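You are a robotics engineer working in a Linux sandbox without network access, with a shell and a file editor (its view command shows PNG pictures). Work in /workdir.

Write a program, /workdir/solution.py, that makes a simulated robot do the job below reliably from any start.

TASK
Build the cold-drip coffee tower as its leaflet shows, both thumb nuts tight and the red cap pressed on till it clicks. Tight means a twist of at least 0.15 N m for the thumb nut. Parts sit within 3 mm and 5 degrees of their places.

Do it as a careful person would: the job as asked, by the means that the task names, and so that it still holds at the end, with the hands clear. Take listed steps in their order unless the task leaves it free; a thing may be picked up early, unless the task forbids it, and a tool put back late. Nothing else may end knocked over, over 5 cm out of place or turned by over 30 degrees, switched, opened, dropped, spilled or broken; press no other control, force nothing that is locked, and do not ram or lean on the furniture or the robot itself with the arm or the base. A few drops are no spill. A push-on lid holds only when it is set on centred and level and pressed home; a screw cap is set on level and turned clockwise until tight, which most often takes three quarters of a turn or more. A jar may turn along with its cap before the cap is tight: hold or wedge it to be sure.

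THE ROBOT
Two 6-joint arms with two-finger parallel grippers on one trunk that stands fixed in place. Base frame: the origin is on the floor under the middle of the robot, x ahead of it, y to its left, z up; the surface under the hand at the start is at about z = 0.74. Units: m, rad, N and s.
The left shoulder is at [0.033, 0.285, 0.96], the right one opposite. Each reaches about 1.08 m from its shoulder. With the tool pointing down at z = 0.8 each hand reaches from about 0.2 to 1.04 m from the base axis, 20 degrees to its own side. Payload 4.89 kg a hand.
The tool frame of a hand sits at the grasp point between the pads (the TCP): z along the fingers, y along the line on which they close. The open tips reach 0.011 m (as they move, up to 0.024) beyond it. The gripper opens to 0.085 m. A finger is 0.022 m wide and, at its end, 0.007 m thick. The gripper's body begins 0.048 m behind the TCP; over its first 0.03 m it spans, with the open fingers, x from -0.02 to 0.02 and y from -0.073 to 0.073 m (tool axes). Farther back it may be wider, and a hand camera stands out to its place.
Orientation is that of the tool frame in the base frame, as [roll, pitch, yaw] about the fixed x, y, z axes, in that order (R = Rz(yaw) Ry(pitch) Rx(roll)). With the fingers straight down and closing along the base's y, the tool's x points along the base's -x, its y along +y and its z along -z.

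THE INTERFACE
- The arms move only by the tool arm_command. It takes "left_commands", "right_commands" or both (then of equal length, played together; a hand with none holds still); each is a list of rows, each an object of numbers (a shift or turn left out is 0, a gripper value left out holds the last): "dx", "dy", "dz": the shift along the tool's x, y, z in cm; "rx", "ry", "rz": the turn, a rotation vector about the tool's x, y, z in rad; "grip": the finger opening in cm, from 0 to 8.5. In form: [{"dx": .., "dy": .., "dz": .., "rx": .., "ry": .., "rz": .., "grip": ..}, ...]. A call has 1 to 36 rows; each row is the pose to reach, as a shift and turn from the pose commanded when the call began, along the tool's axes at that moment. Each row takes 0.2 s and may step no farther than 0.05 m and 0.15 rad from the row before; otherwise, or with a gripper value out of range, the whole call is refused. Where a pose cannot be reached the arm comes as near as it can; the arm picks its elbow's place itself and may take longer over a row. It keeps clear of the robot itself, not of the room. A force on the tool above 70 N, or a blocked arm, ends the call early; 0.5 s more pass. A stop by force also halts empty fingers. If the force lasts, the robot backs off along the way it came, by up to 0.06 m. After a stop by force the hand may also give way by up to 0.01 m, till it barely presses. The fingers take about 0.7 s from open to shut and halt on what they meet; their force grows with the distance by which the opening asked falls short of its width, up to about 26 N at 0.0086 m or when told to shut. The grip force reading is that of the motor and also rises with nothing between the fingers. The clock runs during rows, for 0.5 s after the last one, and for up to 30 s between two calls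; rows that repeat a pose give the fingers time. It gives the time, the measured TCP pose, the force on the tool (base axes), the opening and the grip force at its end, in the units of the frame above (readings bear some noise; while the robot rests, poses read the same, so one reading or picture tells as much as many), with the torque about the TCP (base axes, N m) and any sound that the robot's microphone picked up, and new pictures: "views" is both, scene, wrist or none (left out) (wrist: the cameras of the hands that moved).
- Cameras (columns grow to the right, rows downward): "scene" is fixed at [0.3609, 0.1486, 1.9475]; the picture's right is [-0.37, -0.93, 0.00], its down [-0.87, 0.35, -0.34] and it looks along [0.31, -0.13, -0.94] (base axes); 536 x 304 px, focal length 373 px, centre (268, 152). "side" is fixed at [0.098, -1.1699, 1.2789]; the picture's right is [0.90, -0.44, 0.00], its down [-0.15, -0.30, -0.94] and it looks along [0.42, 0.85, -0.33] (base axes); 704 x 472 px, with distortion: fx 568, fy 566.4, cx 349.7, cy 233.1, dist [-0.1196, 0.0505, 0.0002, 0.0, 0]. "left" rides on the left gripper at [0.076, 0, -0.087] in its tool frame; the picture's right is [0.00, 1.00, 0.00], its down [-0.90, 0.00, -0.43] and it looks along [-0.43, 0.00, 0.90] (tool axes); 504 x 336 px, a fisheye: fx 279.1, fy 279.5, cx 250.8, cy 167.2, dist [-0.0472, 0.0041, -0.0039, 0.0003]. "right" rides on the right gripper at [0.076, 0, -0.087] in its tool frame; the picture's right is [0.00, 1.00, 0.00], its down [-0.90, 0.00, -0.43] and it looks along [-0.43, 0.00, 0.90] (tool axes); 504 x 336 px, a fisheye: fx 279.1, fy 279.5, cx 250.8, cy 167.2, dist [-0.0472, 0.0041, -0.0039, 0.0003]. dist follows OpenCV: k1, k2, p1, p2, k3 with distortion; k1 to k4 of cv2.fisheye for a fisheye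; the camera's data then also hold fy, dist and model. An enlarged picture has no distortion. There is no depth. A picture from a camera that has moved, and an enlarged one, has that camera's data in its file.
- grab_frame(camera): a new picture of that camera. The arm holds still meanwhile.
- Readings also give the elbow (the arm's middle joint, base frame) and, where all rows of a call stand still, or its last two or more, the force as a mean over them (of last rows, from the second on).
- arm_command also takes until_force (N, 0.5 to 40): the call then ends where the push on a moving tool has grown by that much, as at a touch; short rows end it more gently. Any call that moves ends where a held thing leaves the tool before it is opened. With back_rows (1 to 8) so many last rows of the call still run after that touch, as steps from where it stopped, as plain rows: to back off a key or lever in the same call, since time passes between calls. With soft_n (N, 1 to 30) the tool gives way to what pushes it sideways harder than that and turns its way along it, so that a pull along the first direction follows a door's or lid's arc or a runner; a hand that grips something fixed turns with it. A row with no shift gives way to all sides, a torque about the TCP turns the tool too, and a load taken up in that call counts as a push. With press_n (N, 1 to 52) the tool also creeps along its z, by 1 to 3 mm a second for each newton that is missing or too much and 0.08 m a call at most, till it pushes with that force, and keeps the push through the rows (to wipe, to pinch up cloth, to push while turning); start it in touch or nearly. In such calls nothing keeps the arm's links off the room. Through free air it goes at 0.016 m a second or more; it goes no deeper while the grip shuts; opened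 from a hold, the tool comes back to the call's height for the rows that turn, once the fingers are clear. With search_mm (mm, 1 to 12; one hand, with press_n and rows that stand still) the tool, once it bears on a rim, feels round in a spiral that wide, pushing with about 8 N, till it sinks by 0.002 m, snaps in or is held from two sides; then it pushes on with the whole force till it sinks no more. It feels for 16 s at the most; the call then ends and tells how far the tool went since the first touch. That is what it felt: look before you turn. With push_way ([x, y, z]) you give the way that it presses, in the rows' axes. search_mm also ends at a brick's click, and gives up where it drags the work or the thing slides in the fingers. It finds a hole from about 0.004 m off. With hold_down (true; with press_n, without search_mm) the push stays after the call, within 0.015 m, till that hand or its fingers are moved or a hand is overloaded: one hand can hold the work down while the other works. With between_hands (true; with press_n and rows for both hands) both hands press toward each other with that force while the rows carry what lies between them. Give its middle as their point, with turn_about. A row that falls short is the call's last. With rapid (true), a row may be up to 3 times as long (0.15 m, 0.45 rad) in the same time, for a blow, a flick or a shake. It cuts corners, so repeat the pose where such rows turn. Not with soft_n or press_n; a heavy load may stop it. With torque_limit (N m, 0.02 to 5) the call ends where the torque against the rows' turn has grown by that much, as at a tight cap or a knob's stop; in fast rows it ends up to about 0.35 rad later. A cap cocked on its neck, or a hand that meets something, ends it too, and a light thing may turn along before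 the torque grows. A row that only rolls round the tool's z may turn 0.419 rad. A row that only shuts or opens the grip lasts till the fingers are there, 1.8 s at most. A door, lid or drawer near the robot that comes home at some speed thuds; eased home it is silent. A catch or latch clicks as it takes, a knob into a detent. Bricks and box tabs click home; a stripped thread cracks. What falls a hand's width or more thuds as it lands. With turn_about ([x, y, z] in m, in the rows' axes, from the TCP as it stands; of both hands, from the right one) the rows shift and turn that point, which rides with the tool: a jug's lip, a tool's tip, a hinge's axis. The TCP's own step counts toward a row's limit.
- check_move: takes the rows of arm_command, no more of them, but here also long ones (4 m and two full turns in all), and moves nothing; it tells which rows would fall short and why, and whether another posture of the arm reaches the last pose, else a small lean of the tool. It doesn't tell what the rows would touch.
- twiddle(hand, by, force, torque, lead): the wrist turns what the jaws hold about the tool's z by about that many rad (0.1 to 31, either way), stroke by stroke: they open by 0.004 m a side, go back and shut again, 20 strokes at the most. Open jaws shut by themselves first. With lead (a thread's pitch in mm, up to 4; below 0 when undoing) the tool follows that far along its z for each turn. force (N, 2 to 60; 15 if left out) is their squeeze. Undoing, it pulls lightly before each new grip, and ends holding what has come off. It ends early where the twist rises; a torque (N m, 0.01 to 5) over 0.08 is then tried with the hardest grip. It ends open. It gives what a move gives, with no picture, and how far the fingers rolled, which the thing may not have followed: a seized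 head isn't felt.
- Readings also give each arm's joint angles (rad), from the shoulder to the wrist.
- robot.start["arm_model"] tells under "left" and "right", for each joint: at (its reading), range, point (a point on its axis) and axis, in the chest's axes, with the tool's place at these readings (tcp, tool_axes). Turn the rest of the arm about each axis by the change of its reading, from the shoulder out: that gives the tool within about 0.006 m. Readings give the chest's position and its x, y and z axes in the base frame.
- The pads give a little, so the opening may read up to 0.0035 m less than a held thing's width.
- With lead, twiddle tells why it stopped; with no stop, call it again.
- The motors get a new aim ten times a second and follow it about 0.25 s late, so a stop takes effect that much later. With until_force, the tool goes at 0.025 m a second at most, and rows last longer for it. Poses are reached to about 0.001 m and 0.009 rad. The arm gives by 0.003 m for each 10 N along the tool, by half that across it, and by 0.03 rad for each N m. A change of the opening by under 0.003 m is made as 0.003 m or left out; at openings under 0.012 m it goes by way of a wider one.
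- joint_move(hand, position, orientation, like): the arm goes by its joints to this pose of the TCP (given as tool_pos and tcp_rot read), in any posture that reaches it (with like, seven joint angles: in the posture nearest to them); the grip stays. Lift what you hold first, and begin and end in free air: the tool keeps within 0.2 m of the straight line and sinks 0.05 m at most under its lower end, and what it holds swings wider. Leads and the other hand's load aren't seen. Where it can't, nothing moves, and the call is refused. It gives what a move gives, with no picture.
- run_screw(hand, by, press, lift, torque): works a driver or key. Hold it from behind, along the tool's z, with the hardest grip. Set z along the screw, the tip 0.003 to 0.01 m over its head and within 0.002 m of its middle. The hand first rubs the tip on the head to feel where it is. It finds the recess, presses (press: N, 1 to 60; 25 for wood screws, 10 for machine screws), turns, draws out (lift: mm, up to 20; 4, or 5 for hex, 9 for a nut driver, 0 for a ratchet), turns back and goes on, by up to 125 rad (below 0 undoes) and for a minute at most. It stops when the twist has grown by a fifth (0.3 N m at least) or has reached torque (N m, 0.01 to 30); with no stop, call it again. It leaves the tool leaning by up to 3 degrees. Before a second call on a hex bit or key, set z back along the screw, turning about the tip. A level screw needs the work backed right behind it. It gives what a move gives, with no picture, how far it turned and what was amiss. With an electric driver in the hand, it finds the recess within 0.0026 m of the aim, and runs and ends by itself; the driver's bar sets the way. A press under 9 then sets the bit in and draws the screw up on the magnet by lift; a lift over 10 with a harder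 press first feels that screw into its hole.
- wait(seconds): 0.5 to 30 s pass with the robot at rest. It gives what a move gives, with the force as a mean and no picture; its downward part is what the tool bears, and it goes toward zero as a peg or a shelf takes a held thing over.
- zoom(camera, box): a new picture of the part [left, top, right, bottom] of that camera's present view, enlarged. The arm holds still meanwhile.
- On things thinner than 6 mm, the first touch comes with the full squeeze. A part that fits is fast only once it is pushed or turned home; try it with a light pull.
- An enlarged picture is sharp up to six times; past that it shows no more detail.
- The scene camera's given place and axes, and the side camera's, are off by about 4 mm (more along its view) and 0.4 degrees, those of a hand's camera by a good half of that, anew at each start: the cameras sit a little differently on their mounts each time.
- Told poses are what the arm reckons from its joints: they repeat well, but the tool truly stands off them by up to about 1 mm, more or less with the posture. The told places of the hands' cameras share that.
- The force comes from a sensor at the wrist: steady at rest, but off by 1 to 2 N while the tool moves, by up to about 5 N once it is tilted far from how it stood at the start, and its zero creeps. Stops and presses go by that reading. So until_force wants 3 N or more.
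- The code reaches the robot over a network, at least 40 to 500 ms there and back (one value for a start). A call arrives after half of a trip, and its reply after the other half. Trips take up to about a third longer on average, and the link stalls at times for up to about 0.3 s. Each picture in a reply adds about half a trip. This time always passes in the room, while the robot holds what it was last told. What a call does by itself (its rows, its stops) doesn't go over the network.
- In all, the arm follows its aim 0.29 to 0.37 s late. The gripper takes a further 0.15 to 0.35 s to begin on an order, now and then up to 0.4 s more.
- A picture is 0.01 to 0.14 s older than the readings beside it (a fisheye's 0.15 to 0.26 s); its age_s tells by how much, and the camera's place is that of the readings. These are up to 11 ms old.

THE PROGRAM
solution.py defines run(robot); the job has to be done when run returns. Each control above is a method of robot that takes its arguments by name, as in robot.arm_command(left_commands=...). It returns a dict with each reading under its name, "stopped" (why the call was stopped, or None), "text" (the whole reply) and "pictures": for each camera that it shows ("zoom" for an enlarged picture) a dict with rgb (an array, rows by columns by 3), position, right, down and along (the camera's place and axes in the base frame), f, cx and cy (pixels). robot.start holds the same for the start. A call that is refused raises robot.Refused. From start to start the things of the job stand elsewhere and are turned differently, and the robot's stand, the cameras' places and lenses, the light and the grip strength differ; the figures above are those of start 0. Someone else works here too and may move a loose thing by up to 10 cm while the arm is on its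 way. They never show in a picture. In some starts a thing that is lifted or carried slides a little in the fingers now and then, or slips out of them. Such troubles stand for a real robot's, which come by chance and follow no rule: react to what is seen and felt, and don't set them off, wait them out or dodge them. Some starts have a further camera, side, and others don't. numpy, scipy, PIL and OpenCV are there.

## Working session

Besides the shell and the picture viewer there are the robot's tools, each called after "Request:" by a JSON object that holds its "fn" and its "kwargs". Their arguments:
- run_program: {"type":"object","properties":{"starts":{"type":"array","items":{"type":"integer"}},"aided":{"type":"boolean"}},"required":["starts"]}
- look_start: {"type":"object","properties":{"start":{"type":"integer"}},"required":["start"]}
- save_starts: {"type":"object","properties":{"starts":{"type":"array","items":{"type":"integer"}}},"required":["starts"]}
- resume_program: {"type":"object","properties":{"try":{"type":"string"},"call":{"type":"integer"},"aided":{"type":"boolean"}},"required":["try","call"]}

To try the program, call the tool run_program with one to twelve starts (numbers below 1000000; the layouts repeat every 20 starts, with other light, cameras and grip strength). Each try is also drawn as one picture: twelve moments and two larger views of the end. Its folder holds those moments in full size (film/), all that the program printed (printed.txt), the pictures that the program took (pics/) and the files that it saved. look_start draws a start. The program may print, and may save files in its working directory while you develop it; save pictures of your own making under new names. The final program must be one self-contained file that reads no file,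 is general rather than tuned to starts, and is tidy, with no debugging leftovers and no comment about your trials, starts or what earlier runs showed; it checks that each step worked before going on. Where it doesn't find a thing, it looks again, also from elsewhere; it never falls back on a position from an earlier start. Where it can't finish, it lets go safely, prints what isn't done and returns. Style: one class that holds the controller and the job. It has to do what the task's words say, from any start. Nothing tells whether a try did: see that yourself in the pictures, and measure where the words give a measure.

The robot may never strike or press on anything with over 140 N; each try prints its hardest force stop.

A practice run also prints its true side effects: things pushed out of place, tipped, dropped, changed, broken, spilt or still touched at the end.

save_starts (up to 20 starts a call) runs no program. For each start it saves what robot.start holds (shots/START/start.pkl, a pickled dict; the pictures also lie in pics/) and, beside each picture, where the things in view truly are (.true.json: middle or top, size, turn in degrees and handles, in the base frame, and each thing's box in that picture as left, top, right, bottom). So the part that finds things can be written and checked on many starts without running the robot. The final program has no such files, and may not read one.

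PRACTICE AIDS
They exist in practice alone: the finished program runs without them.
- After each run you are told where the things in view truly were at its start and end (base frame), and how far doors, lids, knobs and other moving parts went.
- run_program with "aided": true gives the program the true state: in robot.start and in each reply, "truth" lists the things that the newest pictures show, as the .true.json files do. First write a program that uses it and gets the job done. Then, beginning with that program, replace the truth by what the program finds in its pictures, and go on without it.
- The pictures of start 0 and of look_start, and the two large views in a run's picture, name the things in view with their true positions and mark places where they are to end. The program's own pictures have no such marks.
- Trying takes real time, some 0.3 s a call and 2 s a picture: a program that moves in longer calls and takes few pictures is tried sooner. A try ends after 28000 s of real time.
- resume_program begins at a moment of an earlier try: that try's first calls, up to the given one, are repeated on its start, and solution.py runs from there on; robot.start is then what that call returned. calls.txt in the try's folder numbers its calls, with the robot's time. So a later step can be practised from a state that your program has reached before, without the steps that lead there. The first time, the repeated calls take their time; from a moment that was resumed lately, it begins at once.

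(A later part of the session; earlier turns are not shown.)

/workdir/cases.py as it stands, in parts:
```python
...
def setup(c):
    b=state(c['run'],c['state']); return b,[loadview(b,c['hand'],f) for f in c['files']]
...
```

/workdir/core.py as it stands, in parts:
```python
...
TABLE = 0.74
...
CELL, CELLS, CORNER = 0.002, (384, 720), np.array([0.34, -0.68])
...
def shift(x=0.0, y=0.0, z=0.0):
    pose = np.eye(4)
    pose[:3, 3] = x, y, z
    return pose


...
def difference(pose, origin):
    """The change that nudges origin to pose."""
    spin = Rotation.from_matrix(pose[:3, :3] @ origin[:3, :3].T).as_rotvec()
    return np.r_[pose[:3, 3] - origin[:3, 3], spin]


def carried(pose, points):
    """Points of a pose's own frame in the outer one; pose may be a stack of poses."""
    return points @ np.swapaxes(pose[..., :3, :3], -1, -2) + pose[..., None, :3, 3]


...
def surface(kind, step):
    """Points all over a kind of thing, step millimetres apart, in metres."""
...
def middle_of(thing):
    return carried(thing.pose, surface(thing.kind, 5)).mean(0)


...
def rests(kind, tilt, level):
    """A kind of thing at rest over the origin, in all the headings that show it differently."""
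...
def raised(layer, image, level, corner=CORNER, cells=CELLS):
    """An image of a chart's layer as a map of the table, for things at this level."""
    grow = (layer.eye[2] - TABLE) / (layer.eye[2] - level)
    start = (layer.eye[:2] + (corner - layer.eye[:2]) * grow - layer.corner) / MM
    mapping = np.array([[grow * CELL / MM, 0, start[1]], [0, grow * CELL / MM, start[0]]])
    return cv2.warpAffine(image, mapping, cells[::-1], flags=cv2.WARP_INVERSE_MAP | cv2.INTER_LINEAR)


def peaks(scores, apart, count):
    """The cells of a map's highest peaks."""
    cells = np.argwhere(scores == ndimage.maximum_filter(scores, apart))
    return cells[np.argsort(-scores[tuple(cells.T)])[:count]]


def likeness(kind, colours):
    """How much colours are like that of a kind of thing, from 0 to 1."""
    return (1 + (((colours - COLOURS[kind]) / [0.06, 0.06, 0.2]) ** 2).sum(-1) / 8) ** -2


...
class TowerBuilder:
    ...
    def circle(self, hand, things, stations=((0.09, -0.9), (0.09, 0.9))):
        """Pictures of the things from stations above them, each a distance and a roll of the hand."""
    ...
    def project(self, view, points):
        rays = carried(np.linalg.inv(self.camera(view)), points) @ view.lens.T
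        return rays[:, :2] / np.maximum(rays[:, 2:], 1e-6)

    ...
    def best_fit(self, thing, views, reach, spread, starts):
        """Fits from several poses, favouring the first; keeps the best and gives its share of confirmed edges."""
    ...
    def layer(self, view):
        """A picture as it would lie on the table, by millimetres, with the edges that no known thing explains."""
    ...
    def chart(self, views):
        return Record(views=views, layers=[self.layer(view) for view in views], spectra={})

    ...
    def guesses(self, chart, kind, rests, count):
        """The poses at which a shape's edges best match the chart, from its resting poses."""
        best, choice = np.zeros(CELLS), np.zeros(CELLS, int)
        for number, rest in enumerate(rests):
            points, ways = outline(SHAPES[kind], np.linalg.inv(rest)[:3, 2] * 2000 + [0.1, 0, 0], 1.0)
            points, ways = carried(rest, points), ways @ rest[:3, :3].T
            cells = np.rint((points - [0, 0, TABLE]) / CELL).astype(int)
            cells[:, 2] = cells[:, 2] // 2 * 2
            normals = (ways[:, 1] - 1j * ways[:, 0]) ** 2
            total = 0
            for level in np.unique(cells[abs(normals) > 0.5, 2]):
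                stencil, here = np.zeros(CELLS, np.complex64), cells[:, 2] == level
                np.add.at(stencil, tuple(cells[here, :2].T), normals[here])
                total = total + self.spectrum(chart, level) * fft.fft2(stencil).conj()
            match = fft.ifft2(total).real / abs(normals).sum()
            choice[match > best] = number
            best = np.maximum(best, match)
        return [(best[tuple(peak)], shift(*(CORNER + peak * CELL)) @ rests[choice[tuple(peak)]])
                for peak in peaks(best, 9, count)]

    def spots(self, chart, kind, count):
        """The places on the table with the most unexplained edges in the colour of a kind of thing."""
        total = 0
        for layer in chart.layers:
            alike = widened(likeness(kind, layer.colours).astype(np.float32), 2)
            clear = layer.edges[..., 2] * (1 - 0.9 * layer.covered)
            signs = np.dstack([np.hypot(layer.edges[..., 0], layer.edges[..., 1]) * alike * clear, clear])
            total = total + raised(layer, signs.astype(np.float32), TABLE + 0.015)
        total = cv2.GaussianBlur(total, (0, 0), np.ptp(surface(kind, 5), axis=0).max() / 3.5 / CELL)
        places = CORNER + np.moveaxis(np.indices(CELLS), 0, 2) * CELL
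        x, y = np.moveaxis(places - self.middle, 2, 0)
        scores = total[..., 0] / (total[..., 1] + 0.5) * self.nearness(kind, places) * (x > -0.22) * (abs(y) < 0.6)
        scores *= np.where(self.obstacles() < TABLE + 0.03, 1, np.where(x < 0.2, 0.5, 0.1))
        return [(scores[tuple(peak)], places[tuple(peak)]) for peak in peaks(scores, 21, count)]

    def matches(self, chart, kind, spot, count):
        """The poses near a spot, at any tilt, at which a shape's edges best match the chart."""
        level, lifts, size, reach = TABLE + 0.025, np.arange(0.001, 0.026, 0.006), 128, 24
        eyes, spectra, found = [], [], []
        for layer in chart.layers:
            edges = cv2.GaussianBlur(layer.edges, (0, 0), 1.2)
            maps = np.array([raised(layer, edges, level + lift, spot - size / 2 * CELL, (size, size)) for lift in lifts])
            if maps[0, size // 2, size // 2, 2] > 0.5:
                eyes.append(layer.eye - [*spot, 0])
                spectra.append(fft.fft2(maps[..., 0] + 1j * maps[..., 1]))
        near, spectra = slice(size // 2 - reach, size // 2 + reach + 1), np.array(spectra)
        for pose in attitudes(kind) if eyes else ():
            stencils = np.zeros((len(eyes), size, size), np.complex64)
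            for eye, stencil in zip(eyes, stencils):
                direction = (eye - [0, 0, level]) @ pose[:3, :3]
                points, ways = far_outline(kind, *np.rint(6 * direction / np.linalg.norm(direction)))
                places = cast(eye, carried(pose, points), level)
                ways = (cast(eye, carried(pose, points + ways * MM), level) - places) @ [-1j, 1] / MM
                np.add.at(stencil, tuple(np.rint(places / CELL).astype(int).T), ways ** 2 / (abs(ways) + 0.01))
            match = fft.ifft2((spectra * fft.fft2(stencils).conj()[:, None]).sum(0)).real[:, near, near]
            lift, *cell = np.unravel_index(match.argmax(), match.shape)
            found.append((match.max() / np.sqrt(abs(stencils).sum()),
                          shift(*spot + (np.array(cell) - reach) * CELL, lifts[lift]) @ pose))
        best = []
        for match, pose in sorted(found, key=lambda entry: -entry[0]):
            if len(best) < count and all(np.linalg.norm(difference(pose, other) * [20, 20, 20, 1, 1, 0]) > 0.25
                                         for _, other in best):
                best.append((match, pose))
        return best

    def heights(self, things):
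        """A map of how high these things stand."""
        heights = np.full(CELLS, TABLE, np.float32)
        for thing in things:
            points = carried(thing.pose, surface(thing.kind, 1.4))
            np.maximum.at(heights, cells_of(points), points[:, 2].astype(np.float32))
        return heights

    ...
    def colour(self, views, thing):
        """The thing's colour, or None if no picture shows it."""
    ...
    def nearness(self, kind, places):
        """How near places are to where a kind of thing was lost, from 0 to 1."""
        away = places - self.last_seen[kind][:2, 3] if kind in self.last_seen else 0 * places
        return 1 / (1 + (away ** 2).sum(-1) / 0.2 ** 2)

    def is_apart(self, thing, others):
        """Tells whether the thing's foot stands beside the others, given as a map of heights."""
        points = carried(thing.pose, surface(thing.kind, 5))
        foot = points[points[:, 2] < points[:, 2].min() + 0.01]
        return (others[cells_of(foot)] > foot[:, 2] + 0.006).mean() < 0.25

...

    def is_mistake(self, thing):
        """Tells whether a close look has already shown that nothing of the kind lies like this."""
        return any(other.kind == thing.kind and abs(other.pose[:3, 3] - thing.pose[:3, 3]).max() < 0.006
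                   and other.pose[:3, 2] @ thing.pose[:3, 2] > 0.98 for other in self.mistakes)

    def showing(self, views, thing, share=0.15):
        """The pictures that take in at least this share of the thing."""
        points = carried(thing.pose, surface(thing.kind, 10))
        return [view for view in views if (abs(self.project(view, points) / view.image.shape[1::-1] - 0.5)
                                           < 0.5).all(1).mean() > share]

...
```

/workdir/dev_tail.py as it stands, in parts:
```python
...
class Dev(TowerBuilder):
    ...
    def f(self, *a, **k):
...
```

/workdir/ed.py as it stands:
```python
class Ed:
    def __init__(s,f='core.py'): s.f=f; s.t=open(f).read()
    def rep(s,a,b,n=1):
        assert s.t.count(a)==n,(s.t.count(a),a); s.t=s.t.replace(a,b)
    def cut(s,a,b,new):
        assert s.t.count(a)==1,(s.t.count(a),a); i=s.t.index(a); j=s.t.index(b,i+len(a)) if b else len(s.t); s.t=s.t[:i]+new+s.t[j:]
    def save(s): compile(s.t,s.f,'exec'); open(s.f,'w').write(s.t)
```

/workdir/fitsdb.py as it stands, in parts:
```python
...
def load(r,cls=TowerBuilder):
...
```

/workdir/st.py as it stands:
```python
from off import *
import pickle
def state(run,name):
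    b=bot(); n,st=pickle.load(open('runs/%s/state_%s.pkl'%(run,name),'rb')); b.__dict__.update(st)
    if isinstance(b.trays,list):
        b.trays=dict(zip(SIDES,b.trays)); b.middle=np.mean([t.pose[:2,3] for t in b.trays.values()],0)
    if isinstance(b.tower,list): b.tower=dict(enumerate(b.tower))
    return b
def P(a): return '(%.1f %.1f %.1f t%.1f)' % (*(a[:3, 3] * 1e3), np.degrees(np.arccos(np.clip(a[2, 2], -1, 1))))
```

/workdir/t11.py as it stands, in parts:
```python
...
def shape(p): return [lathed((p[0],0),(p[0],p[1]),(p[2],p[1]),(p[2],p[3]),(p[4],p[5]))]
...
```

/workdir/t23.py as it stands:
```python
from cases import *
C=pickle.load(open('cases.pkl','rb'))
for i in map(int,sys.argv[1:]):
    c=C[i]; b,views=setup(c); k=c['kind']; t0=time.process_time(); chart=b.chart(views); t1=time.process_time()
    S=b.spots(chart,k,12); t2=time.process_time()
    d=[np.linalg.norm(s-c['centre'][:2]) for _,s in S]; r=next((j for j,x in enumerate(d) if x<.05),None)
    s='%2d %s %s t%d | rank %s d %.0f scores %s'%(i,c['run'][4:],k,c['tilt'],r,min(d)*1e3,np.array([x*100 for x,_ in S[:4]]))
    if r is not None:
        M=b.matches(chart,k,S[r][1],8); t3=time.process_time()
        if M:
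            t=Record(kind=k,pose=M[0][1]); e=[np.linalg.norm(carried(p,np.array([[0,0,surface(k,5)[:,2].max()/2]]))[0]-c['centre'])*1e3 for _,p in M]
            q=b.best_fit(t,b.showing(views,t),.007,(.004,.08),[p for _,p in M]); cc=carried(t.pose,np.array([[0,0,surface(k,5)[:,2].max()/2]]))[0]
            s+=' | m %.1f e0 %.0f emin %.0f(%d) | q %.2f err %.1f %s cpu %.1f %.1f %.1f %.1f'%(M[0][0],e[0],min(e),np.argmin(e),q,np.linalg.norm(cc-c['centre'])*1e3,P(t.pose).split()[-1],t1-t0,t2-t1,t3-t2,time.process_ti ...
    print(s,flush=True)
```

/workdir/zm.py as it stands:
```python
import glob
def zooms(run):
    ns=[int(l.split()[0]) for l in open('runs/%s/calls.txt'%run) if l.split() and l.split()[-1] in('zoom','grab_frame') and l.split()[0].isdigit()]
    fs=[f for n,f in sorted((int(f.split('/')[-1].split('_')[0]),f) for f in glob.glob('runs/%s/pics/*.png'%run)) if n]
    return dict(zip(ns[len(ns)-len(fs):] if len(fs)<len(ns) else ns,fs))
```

```bash
cd /workdir && export OMP_NUM_THREADS=1 && python cases.py && (python t23.py 12 20 21 22 & python t23.py 26 27 31; wait); cat off.py mz.py
```

```text
0 022_start25 334 pale shelf right [ 0.72 -0.17  0.76] 0
1 022_start25 444 nut right [ 0.62 -0.28  0.75] 180
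2 022_start35 529 valve left [0.81 0.18 0.75] 94
3 022_start35 641 valve left [0.91 0.18 0.75] 94
4 022_start44 161 lower post right [ 0.98 -0.1   0.76] 97
5 024_start40 196 amber glass left [0.78 0.51 0.77] 90
6 024_start40 271 filter left [0.68 0.25 0.77] 0
7 024_start40 376 upper post right [ 0.75 -0.15  0.76] 90
8 024_start40 582 valve left [0.72 0.32 0.81] 0
9 024_start40 640 lid left [0.62 0.32 0.75] 0
10 024_start40 697 cap right [ 0.76 -0.41  0.75] 90
11 024_start40 753 cap right [ 0.65 -0.02  0.75] 90
12 024_start43 102 carafe right [0.82 0.1  0.78] 0
13 024_start43 214 lower post right [ 0.87 -0.28  0.76] 90
14 024_start43 365 amber glass left [0.88 0.08 0.77] 90
15 024_start43 425 filter left [0.77 0.35 0.76] 109
16 024_start43 509 spreader left [0.71 0.4  0.75] 0
17 024_start43 569 upper post right [ 0.8  -0.39  0.76] 98
18 024_start43 651 pale shelf right [ 0.72 -0.25  0.76] 1
19 024_start43 888 cap right [ 0.72 -0.4   0.75] 0
20 024_start45 102 carafe left [0.72 0.37 0.78] 101
21 024_start47 74 carafe left [0.66 0.15 0.78] 78
22 024_start48 74 carafe left [0.73 0.26 0.78] 87
23 024_start49 151 lower post right [ 0.81 -0.12  0.76] 90
24 024_start49 234 dark shelf right [ 0.75 -0.21  0.76] 1
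25 024_start49 294 amber glass left [0.86 0.45 0.78] 60
26 024_start50 74 carafe right [0.85 0.1  0.77] 90
27 024_start50 207 carafe right [0.82 0.07 0.77] 90
28 024_start51 97 collar right [0.7  0.12 0.76] 61
29 024_start51 177 collar left [0.69 0.12 0.76] 60
30 024_start51 213 collar left [0.73 0.05 0.76] 55
31 024_start52 85 carafe left [0.88 0.54 0.78] 0
32 024_start52 141 collar right [ 0.85 -0.02  0.76] 26
33 024_start52 269 dark shelf right [0.6  0.09 0.01] 0
26 start50 carafe t90 | rank None d 110 scores [13.88 12.82 12.17 11.22]
12 start43 carafe t0 | rank None d 55 scores [16.97 11.3   7.21  6.75]
27 start50 carafe t90 | rank 0 d 45 scores [15.09 13.63  7.94  5.49] | m 6.7 e0 1 emin 1(0) | q 0.59 err 1.8 t90.0) cpu 2.8 0.2 1.1 0.3
20 start45 carafe t101 | rank 3 d 48 scores [14.65 14.36 14.03 10.2 ] | m 6.7 e0 64 emin 64(5) | q 0.52 err 66.1 t98.4) cpu 2.9 0.2 1.8 0.7
31 start52 carafe t0 | rank 0 d 42 scores [16.03 10.97  9.41  8.1 ] | m 6.4 e0 1 emin 1(0) | q 0.63 err 2.5 t0.4) cpu 2.8 0.2 1.0 0.5
21 start47 carafe t78 | rank 1 d 35 scores [14.17 13.67 12.19 11.99] | m 7.0 e0 4 emin 4(0) | q 0.60 err 1.3 t77.4) cpu 3.0 0.2 1.0 0.9
22 start48 carafe t87 | rank 2 d 39 scores [11.29 10.49  8.28  7.97] | m 3.4 e0 95 emin 78(6) | q 0.38 err 83.5 t83.2) cpu 2.7 0.2 1.0 0.8
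import json,time,sys,numpy as np
from PIL import Image
from core import *
from shots import shots
from truth import truth
np.set_printoptions(precision=2,suppress=True,linewidth=200)
NAMES={'drip tower base':'base','small carafe':'carafe','drip collar':'collar','amber grounds glass':'amber glass','stone filter':'filter','drip spreader':'spreader','blue water glass':'blue glass','drip valve':'valve','tank lid':'lid','thumb nut':'nut'}
def bot(cls=TowerBuilder): return cls(Record(start={}))
def loadview(b,hand,f,opening=0.085):
    c=json.load(open(f[:-4]+'.json')); c['rgb']=np.array(Image.open(f).convert('RGB'))
    told=shift(*c['position']); told[:3,:3]=Rotation.from_matrix(np.array([c['right'],c['down'],c['along']]).T).as_matrix()
    T=told@np.linalg.inv(CAMERA)
    b.readings.update({hand+'_tool_pos':T[:3,3],hand+'_tcp_rot':Rotation.from_matrix(T[:3,:3]).as_euler('xyz'),hand+'_grip_width':opening})
    v=b.view(hand,c); v.rgb=c['rgb']; return v
def true_things(s):
    return [Record(kind=NAMES.get(t['name'],t['name']),pose=shift(*t['centre'][:2],t['centre'][2]-t['size'][2]/2)@turn(z=np.radians(t['yaw'])),tilt=t['tilt']) for t in truth(s)]
def overlay(b,v,things,k=2,col=(0,255,0)):
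    im=cv2.resize(v.rgb,None,fx=k,fy=k,interpolation=cv2.INTER_CUBIC)
    for t in things:
        eye=b.camera(v)[:3,3]; P,_=b.visible(t,eye,v.tool,v.opening,max(.8,7*np.linalg.norm(t.pose[:3,3]-eye)/v.lens[0,0]/MM))
        if len(P):
            for u in np.clip(b.project(v,P),-50,2000): cv2.circle(im,tuple(int(x) for x in((u+.5)*k-.5)*16),14,col,-1,cv2.LINE_AA,4)
    return im
"""mz.py RUN from to [cols] [size]: montage of the pictures between call numbers"""
import sys,glob,cv2,numpy as np
run,a,b=sys.argv[1],int(sys.argv[2]),int(sys.argv[3]); cols=int(sys.argv[4]) if len(sys.argv)>4 else 5; S=int(sys.argv[5]) if len(sys.argv)>5 else 300
ims=[]
from zm import zooms
for n,f in zooms(run).items():
    if a<=n<=b:
        im=cv2.imread(f); k=S/max(im.shape[:2]); im=cv2.resize(im,None,fx=k,fy=k,interpolation=cv2.INTER_AREA); c=np.zeros((S,S,3),np.uint8); c[:im.shape[0],:im.shape[1]]=im[:S,:S]; cv2.putText(c,str(n),(4,16),0,.55,(0,0,255),2); ims.append(c)
ims+=[ims[0]*0]*(-len(ims)%cols)
cv2.imwrite('pics/a.png',np.vstack([np.hstack(ims[i:i+cols]) for i in range(0,len(ims),cols)]))
```

```bash
cd /workdir && export OMP_NUM_THREADS=1 && cat > t24.py <<'E'
from cases import *
C=pickle.load(open('cases.pkl','rb')); rows=[]
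for i in map(int,sys.argv[1:]):
    c=C[i]; b,views=setup(c); ims=[]
    for v in views:
        u=b.project(v,c['centre'][None])[0]; h,w=v.rgb.shape[:2]
        if -10<u[0]<w+10 and -10<u[1]<h+10:
            im=cv2.copyMakeBorder(v.rgb,200,200,200,200,0); x,y=int(u[0])+200,int(u[1])+200; ims.append(cv2.resize(im[y-150:y+150,x-150:x+150],(260,260)))
    ims=(ims+[np.zeros((260,260,3),np.uint8)]*5)[:5]; rows.append(np.hstack(ims))
cv2.imwrite('pics/a.png',np.vstack(rows)[...,::-1])
E
python t24.py 12 20 22 26
```

```text
(no output)
```

View /workdir/pics/a.png

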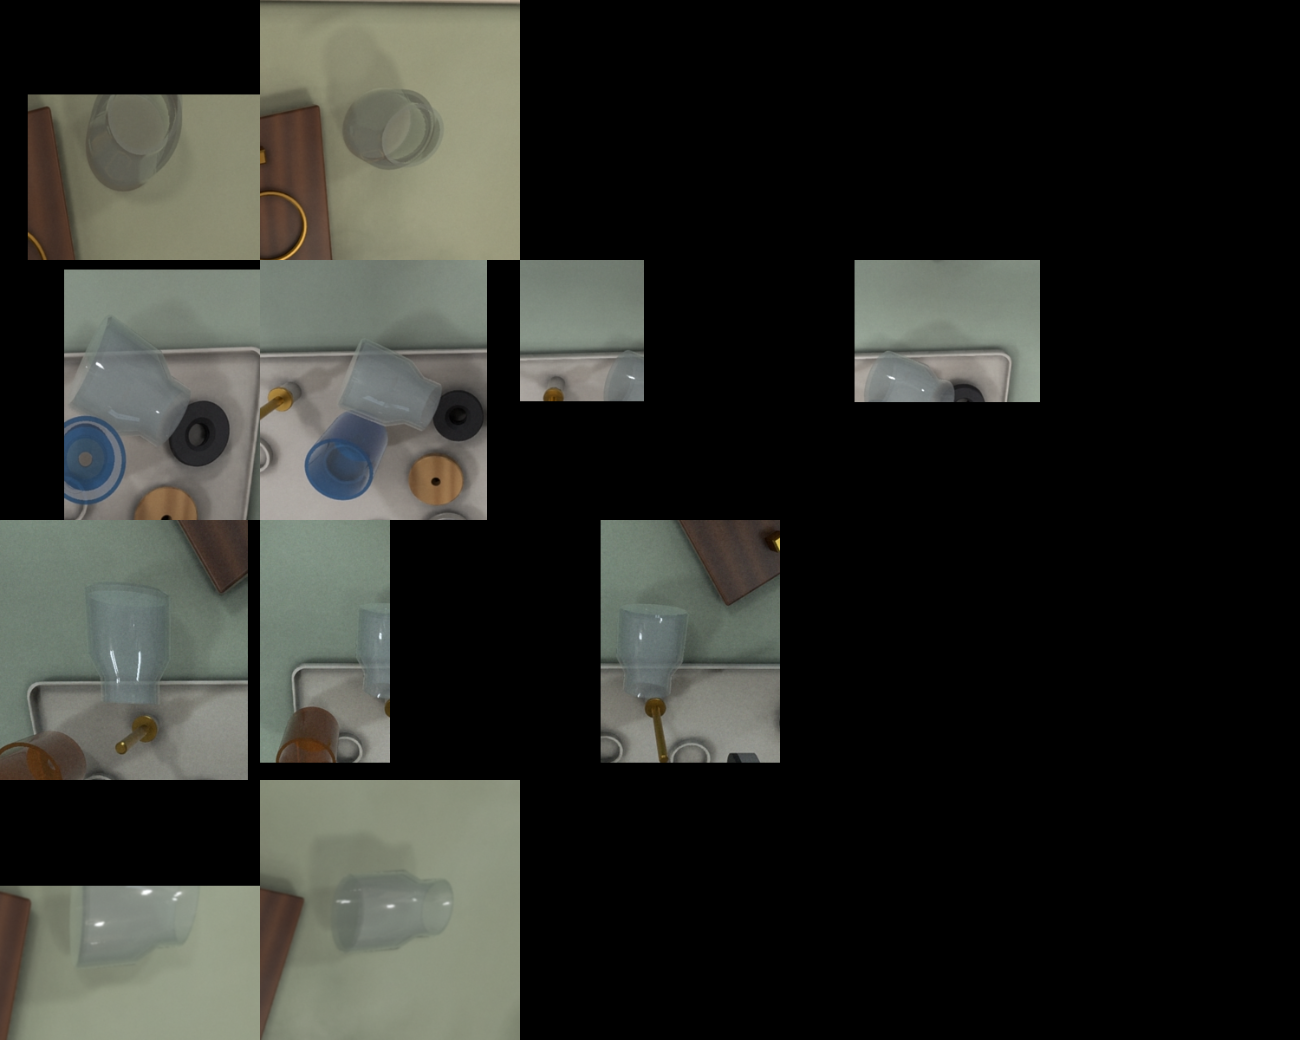

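```bash
cd /workdir && export OMP_NUM_THREADS=1 && cat > t25.py <<'E'
from cases import *
C=pickle.load(open('cases.pkl','rb'))
for i in map(int,sys.argv[1:]):
    c=C[i]; b,views=setup(c); k=c['kind']; chart=b.chart(views); L=b.last_seen[k][:2,3] if k in b.last_seen else c['centre'][:2]+.05; t0=time.process_time()
    print(i,k,c['tilt'],'from last seen %.0f'%(np.linalg.norm(L-c['centre'][:2])*1e3)); R=[]
    for d in product((-.09,0,.09),repeat=2):
        M=b.matches(chart,k,L+d,4)
        if M:
            t=Record(kind=k,pose=M[0][1]); sh=b.showing(views,t)
            if not sh: continue
            q=b.best_fit(t,sh,.007,(.004,.08),[p for _,p in M]); cc=carried(t.pose,np.array([[0,0,surface(k,5)[:,2].max()/2]]))[0]; col=b.colour(views,t)
            R.append((M[0][0],q,likeness(k,col) if col is not None else -1,np.linalg.norm(cc-c['centre'])*1e3,b.is_apart(t,b.heights(b.things)),P(t.pose)))
    for r in sorted(R,key=lambda r:-r[0])[:5]: print('    m %.1f q %.2f like %.2f err %.0f %s %s'%r)
    print('   cpu %.0f'%(time.process_time()-t0),flush=True)
E
(python t25.py 12 20 21 22 > o1.txt & python t25.py 26 27 31 > o2.txt; wait); cat o1.txt o2.txt
```

```text
12 carafe 0 from last seen 109
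    m 8.6 q 0.42 like 0.54 err 5 True (813.8 92.9 744.6 t7.9)
    m 8.0 q 0.48 like 0.24 err 134 False (724.7 -3.1 755.9 t28.8)
    m 6.5 q 0.51 like 0.22 err 103 False (680.1 72.5 772.1 t71.1)
    m 6.2 q 0.46 like 0.22 err 120 False (695.6 4.2 772.2 t76.9)
    m 5.6 q 0.44 like 0.49 err 198 False (745.1 -61.6 772.8 t82.0)
   cpu 11
20 carafe 101 from last seen 151
    m 6.8 q 0.44 like 0.07 err 264 False (695.0 103.6 751.2 t16.5)
    m 5.8 q 0.40 like 0.71 err 155 True (876.7 415.6 776.2 t90.0)
    m 4.8 q 0.51 like 0.26 err 195 False (712.0 139.6 778.6 t90.7)
    m 4.8 q 0.41 like 0.79 err 60 True (662.0 409.8 799.2 t106.1)
    m 4.4 q 0.38 like 0.90 err 53 False (770.7 411.2 781.8 t89.9)
   cpu 11
21 carafe 78 from last seen 42
    m 5.9 q 0.61 like 0.82 err 1 True (668.4 184.8 772.3 t77.4)
    m 5.9 q 0.57 like 0.08 err 139 False (630.8 15.9 771.2 t70.5)
    m 5.9 q 0.48 like 0.09 err 93 True (597.1 57.0 792.5 t81.8)
    m 5.3 q 0.57 like 0.13 err 76 False (647.6 80.2 769.0 t58.8)
    m 5.0 q 0.29 like 0.53 err 126 True (753.3 23.5 773.3 t81.0)
   cpu 11
22 carafe 87 from last seen 112
    m 4.1 q 0.29 like 0.75 err 276 True (825.8 27.1 793.8 t56.9)
    m 4.1 q 0.60 like 0.06 err 187 False (679.2 103.4 816.0 t138.6)
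    m 4.0 q 0.53 like 0.05 err 171 False (663.2 94.0 767.7 t19.8)
    m 3.9 q 0.49 like 0.06 err 169 False (660.4 104.1 753.3 t21.6)
    m 3.7 q 0.44 like 0.06 err 174 False (675.1 123.3 761.9 t41.6)
   cpu 10
26 carafe 90 from last seen 130
    m 8.6 q 0.46 like 0.18 err 173 False (739.9 13.2 789.3 t91.8)
    m 7.0 q 0.39 like 0.26 err 154 False (685.0 25.4 774.3 t81.6)
    m 6.7 q 0.48 like 0.27 err 164 False (727.1 89.6 778.5 t81.7)
    m 6.3 q 0.39 like 0.23 err 206 False (672.0 -39.1 774.0 t81.7)
    m 5.9 q 0.59 like 0.42 err 0 True (812.0 101.3 774.7 t92.1)
   cpu 12
27 carafe 90 from last seen 70
    m 7.2 q 0.42 like 0.26 err 109 False (684.6 25.1 774.6 t81.6)
    m 5.9 q 0.59 like 0.45 err 2 True (822.7 28.0 773.1 t89.9)
    m 5.7 q 0.39 like 0.22 err 148 True (674.4 -24.9 787.1 t81.7)
    m 5.6 q 0.47 like 0.29 err 86 False (699.6 96.5 778.1 t81.7)
    m 5.3 q 0.34 like 0.55 err 16 True (845.3 50.7 782.9 t98.2)
   cpu 11
31 carafe 0 from last seen 9
    m 6.6 q 0.65 like 0.96 err 3 True (885.2 541.4 745.9 t0.1)
    m 4.5 q 0.34 like 0.75 err 106 True (857.9 680.9 779.8 t98.5)
    m 4.4 q 0.38 like 0.67 err 111 True (851.3 684.0 783.2 t99.8)
    m 4.3 q 0.45 like 0.28 err 79 False (849.5 493.5 785.3 t81.9)
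    m 4.2 q 0.36 like 0.80 err 87 True (803.6 539.9 774.9 t84.1)
   cpu 10
```

```bash
cd /workdir && export OMP_NUM_THREADS=1 && cat > t26.py <<'E'
from cases import *
C=pickle.load(open('cases.pkl','rb')); rows=[]
for i in map(int,sys.argv[1:]):
    c=C[i]; b,views=setup(c); k=c['kind']; chart=b.chart(views); L=c['centre'][:2]
    M=b.matches(chart,k,L,4); t=Record(kind=k,pose=M[0][1]); q=b.best_fit(t,b.showing(views,t),.007,(.004,.08),[p for _,p in M]); cc=carried(t.pose,np.array([[0,0,surface(k,5)[:,2].max()/2]]))[0]
    print(i,[round(m,1) for m,_ in M],'q %.2f err %.0f'%(q,np.linalg.norm(cc-c['centre'])*1e3),P(t.pose),b.colour(views,t))
    ims=[]
    for l in chart.layers:
        e=raised(l,l.edges,TABLE+.03,L-.1,(100,100))
        if e[50,50,2]>.5: ims.append(cv2.resize(np.clip(np.hypot(e[...,0],e[...,1])*400,0,255).astype(np.uint8),(260,260)))
    rows.append(np.hstack((ims+[np.zeros((260,260),np.uint8)]*4)[:4]))
cv2.imwrite('pics/a.png',np.vstack(rows))
E
python t26.py 12 20 22 26
```

```text
12 [np.float32(9.9), np.float32(8.1), np.float32(7.3), np.float32(6.8)] q 0.72 err 2 (821.0 97.9 740.4 t0.3) [-0.14  0.06  0.03]
20 [np.float32(4.2), np.float32(4.1), np.float32(3.8), np.float32(3.8)] q 0.67 err 1 (757.6 349.5 783.2 t100.5) [-0.08  0.02  0.  ]
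22 [np.float32(5.0), np.float32(3.6), np.float32(3.4), np.float32(3.0)] q 0.71 err 1 (729.4 219.1 773.0 t86.0) [-0.07  0.02 -0.09]
26 [np.float32(5.9), np.float32(5.7), np.float32(5.4), np.float32(4.5)] q 0.60 err 0 (812.0 101.4 774.7 t92.1) [-0.14  0.07  0.16]
```

View /workdir/pics/a.png

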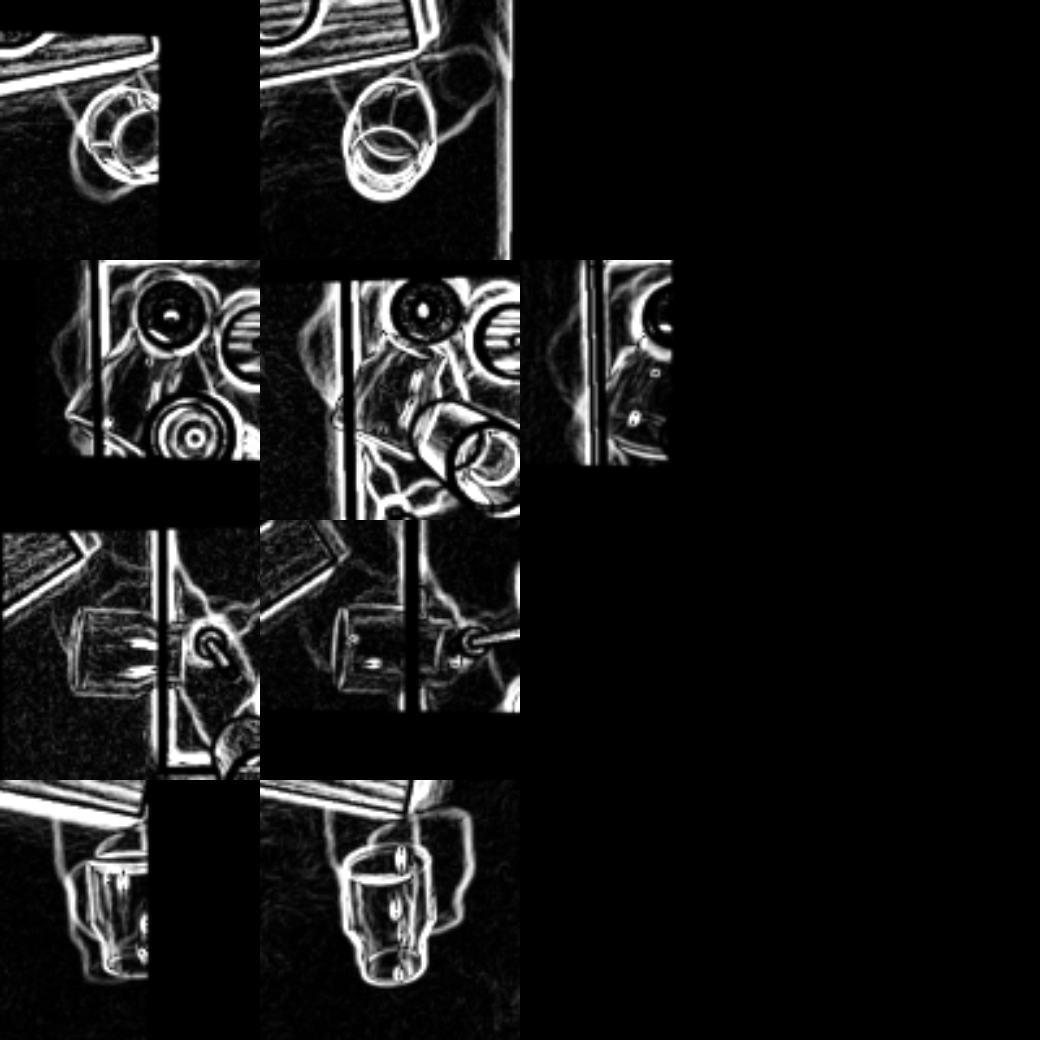

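```bash
cd /workdir && export OMP_NUM_THREADS=1 && cp core.py core_v6.py && cat > e1.py <<'E'
from ed import Ed
e=Ed()
e.cut('def peaks(scores, apart, count):','def likeness','''def peaks(scores, apart, count):
    """The highest cells of a map that lie some way apart."""
    scores, cells = scores.astype(np.float32), []
    for _ in range(count):
        cells.append(np.array(np.unravel_index(scores.argmax(), scores.shape)))
        cv2.circle(scores, cells[-1][::-1].tolist(), apart, -1, -1)
    return cells


''')
e.cut('        return [(best[tuple(peak)], shift(*(CORNER','    def spots','''        tops = best * (best == ndimage.maximum_filter(best, 3))
        return [(best[tuple(peak)], shift(*(CORNER + peak * CELL)) @ rests[choice[tuple(peak)]])
                for peak in peaks(tops, 4, count)]

''')
e.rep("""        return [(scores[tuple(peak)], places[tuple(peak)]) for peak in peaks(scores, 21, count)]""",
"""        return [places[tuple(peak)] for peak in peaks(scores, 30, count)]""")
e.rep("""            edges = cv2.GaussianBlur(layer.edges, (0, 0), 1.2)
""","""            edges = cv2.GaussianBlur(layer.edges * (1 - layer.covered[..., None] * np.float32([0.7, 0.7, 0])), (0, 0), 1.2)
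""")
e.cut("        best = []\n        for match, pose in sorted(found","    def heights",'''        best = []
        for _, pose in sorted(found, key=lambda entry: -entry[0]):
            if len(best) < 8 and all(np.linalg.norm(difference(pose, other) * [20, 20, 20, 1, 1, 0]) > 0.25 for other in best):
                best.append(pose)
        return best

''')
e.rep("def matches(self, chart, kind, spot, count):","def matches(self, chart, kind, spot):")
e.rep("    def is_mistake(self, thing):",'''    def finds(self, chart, kind):
        """The things of a kind that the chart suggests, however they lie, the likeliest first."""
        others, found = self.heights(self.things), []
        for spot in self.spots(chart, kind, 20):
            starts = self.matches(chart, kind, spot)
            if not starts:
                continue
            thing = Record(kind=kind, pose=starts[0])
            if np.linalg.norm(middle_of(thing)[:2] - spot) > 0.015:
                starts = self.matches(chart, kind, middle_of(thing)[:2]) or starts
            views = self.showing(chart.views, thing)
            quality = self.best_fit(thing, views, 0.007, (0.004, 0.08), starts) if views else 0
            colour = self.colour(views, thing)
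            if colour is not None and self.is_apart(thing, others) and not self.is_mistake(thing):
                thing.starts, thing.quality, thing.like = starts, quality, likeness(kind, colour)
                thing.score = quality ** 2 * (likeness(kind, colour) * self.nearness(kind, thing.pose[:2, 3])) ** 0.5
                found.append(thing)
        return sorted(found, key=lambda thing: -thing.score)

    def is_mistake(self, thing):''')
e.save()
E
python e1.py && cat > t27.py <<'E'
from cases import *
C=pickle.load(open('cases.pkl','rb'))
for i in map(int,sys.argv[1:]):
    c=C[i]; b,views=setup(c); k=c['kind']; b.mistakes=[]; chart=b.chart(views); t0=time.process_time()
    F=b.finds(chart,k); s='%2d %s t%d cpu %.0f |'%(i,k,c['tilt'],time.process_time()-t0); last=None; n=0
    for t in F:
        cc=carried(t.pose,np.array([[0,0,surface(k,5)[:,2].max()/2]]))[0]; e=np.linalg.norm(cc-c['centre'])*1e3
        if last is not None and np.linalg.norm(cc-last)<.003: continue
        last=cc; n+=1
        if n<=3 or e<10: s+=' %s%.2f(q%.2f l%.2f e%.0f %s'%('*' if e<10 else '',t.score,t.quality,t.like,e,P(t.pose).split()[-1])
    print(s,flush=True)
E
(python t27.py 12 20 21 22 26 27 31 0 1 2 3 4 5 6 7 8 9 > o1.txt & python t27.py 10 11 13 14 15 16 17 18 19 23 24 25 28 29 30 32 > o2.txt; wait); cat o1.txt o2.txt
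```

```text
Still running in the background as job /tmp/bash_jobs.1000/29ddc1c1b9ab (pid 16739).
```

```bash
cd /workdir && cat o1.txt o2.txt
```

```text
12 carafe t0 cpu 46 | *0.33(q0.72 l0.53 e2 t0.3) 0.11(q0.45 l0.84 e339 t73.2) 0.10(q0.69 l0.14 e286 t82.3)
20 carafe t101 cpu 49 | 0.20(q0.61 l0.88 e420 t84.9) 0.15(q0.57 l0.84 e189 t6.6) 0.12(q0.44 l0.79 e159 t97.5)
21 carafe t78 cpu 45 | *0.32(q0.62 l0.81 e3 t83.2) 0.23(q0.63 l0.94 e245 t114.5) 0.19(q0.57 l0.94 e240 t104.0)
22 carafe t87 cpu 37 | *0.46(q0.70 l0.97 e1 t86.2) 0.19(q0.61 l0.68 e362 t68.4) 0.15(q0.51 l0.80 e304 t85.2)
26 carafe t90 cpu 42 | *0.22(q0.62 l0.43 e1 t89.7) 0.12(q0.42 l0.86 e250 t67.4) 0.10(q0.39 l0.44 e93 t89.9)
27 carafe t90 cpu 40 | *0.23(q0.59 l0.45 e2 t89.9) 0.12(q0.52 l0.30 e136 t90.1) 0.11(q0.40 l0.83 e243 t123.9)
31 carafe t0 cpu 39 | *0.41(q0.65 l0.96 e3 t0.1) *0.19(q0.44 l0.97 e5 t16.8) 0.18(q0.50 l0.76 e160 t97.5)
 0 pale shelf t0 cpu 69 | *0.66(q0.93 l0.57 e1 t0.6) 0.30(q0.63 l0.60 e37 t2.8) 0.27(q0.59 l0.63 e29 t1.2)
 1 nut t180 cpu 15 | *0.66(q0.89 l0.74 e1 t180.0) *0.44(q0.73 l0.73 e4 t150.0) 0.12(q0.68 l0.43 e516 t58.0)
 2 valve t94 cpu 86 | *0.55(q0.89 l0.52 e1 t94.6) 0.22(q0.55 l0.86 e26 t91.5) 0.06(q0.61 l0.03 e95 t72.6)
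 3 valve t94 cpu 86 | *0.45(q0.72 l0.75 e1 t94.8) 0.12(q0.61 l0.10 e17 t96.5) 0.08(q0.50 l0.10 e21 t98.8)
 4 lower post t97 cpu 96 | *0.74(q0.90 l0.87 e2 t97.3) 0.09(q0.60 l0.07 e124 t86.8) 0.05(q0.47 l0.06 e181 t92.3)
 5 amber glass t90 cpu 50 | 0.19(q0.46 l0.91 e44 t73.5) *0.15(q0.74 l0.10 e1 t90.0) 0.04(q0.41 l0.05 e120 t172.1)
 6 filter t0 cpu 26 | *0.61(q0.80 l1.00 e1 t0.1) *0.41(q0.66 l0.99 e4 t7.4) 0.22(q0.48 l1.00 e21 t30.1)
 7 upper post t90 cpu 91 | *0.63(q0.90 l0.81 e1 t89.3) 0.56(q0.82 l0.73 e23 t90.0) 0.13(q0.47 l0.33 e18 t96.3)
 8 valve t0 cpu 105 | *0.78(q0.90 l0.92 e1 t0.1) 0.07(q0.62 l0.13 e304 t80.6) 0.06(q0.66 l0.03 e193 t89.8)
10 cap t90 cpu 13 | *0.41(q0.80 l0.57 e6 t84.7) 0.04(q0.78 l0.01 e363 t143.4) 0.02(q0.66 l0.01 e151 t103.0)
11 cap t90 cpu 15 | *0.25(q0.66 l0.36 e4 t125.5) *0.12(q0.73 l0.06 e8 t96.1) 0.03(q0.77 l0.01 e410 t141.8)
13 lower post t90 cpu 109 | *0.64(q0.92 l0.71 e1 t90.0) 0.33(q0.73 l0.53 e17 t90.4) 0.23(q0.76 l0.31 e34 t89.8)
14 amber glass t90 cpu 40 | *0.14(q0.62 l0.14 e1 t90.0) 0.09(q0.48 l0.15 e10 t89.9) 0.03(q0.37 l0.05 e61 t67.6)
15 filter t109 cpu 28 | *0.29(q0.60 l0.99 e1 t108.8) 0.19(q0.49 l0.97 e162 t125.6) 0.17(q0.51 l0.93 e94 t102.3)
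16 spreader t0 cpu 24 | *0.68(q0.83 l0.98 e2 t6.1) *0.22(q0.50 l0.75 e7 t169.4) 0.22(q0.51 l0.80 e75 t101.4)
17 upper post t98 cpu 76 | *0.58(q0.92 l0.51 e1 t98.1) 0.07(q0.47 l0.12 e21 t95.3) 0.05(q0.70 l0.04 e391 t82.2)
18 pale shelf t1 cpu 71 | *0.67(q0.93 l0.60 e2 t3.3) 0.33(q0.65 l0.65 e15 t4.2) 0.33(q0.64 l0.65 e19 t9.1)
19 cap t0 cpu 14 | *0.42(q0.76 l0.68 e1 t1.0) 0.04(q0.87 l0.01 e476 t133.8) 0.02(q0.61 l0.00 e156 t13.4)
23 lower post t90 cpu 89 | *0.47(q0.95 l0.40 e1 t90.0) 0.25(q0.81 l0.31 e34 t90.0) 0.20(q0.58 l0.37 e306 t85.0)
24 dark shelf t1 cpu 76 | *0.82(q0.95 l0.82 e2 t0.1) 0.10(q0.40 l0.53 e83 t3.5) 0.08(q0.50 l0.11 e58 t1.9)
25 amber glass t60 cpu 43 | *0.17(q0.75 l0.26 e0 t59.8) 0.10(q0.46 l0.45 e41 t60.0) 0.07(q0.60 l0.05 e381 t70.6)
28 collar t61 cpu 23 | *0.30(q0.64 l0.76 e7 t47.1) *0.28(q0.61 l0.76 e2 t42.4) 0.24(q0.65 l0.91 e234 t62.4)
29 collar t60 cpu 21 | *0.60(q0.80 l0.89 e2 t60.7) 0.34(q0.75 l0.82 e221 t109.3) 0.21(q0.58 l0.75 e187 t109.3) *0.20(q0.45 l0.93 e8 t78.3)
30 collar t55 cpu 23 | *0.76(q0.89 l0.93 e2 t55.3) 0.29(q0.68 l0.76 e225 t64.1) 0.17(q0.61 l0.24 e91 t74.0)
32 collar t26 cpu 23 | *0.45(q0.84 l0.74 e1 t25.9) 0.09(q0.49 l0.14 e158 t85.5) 0.08(q0.61 l0.12 e417 t66.3)
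```

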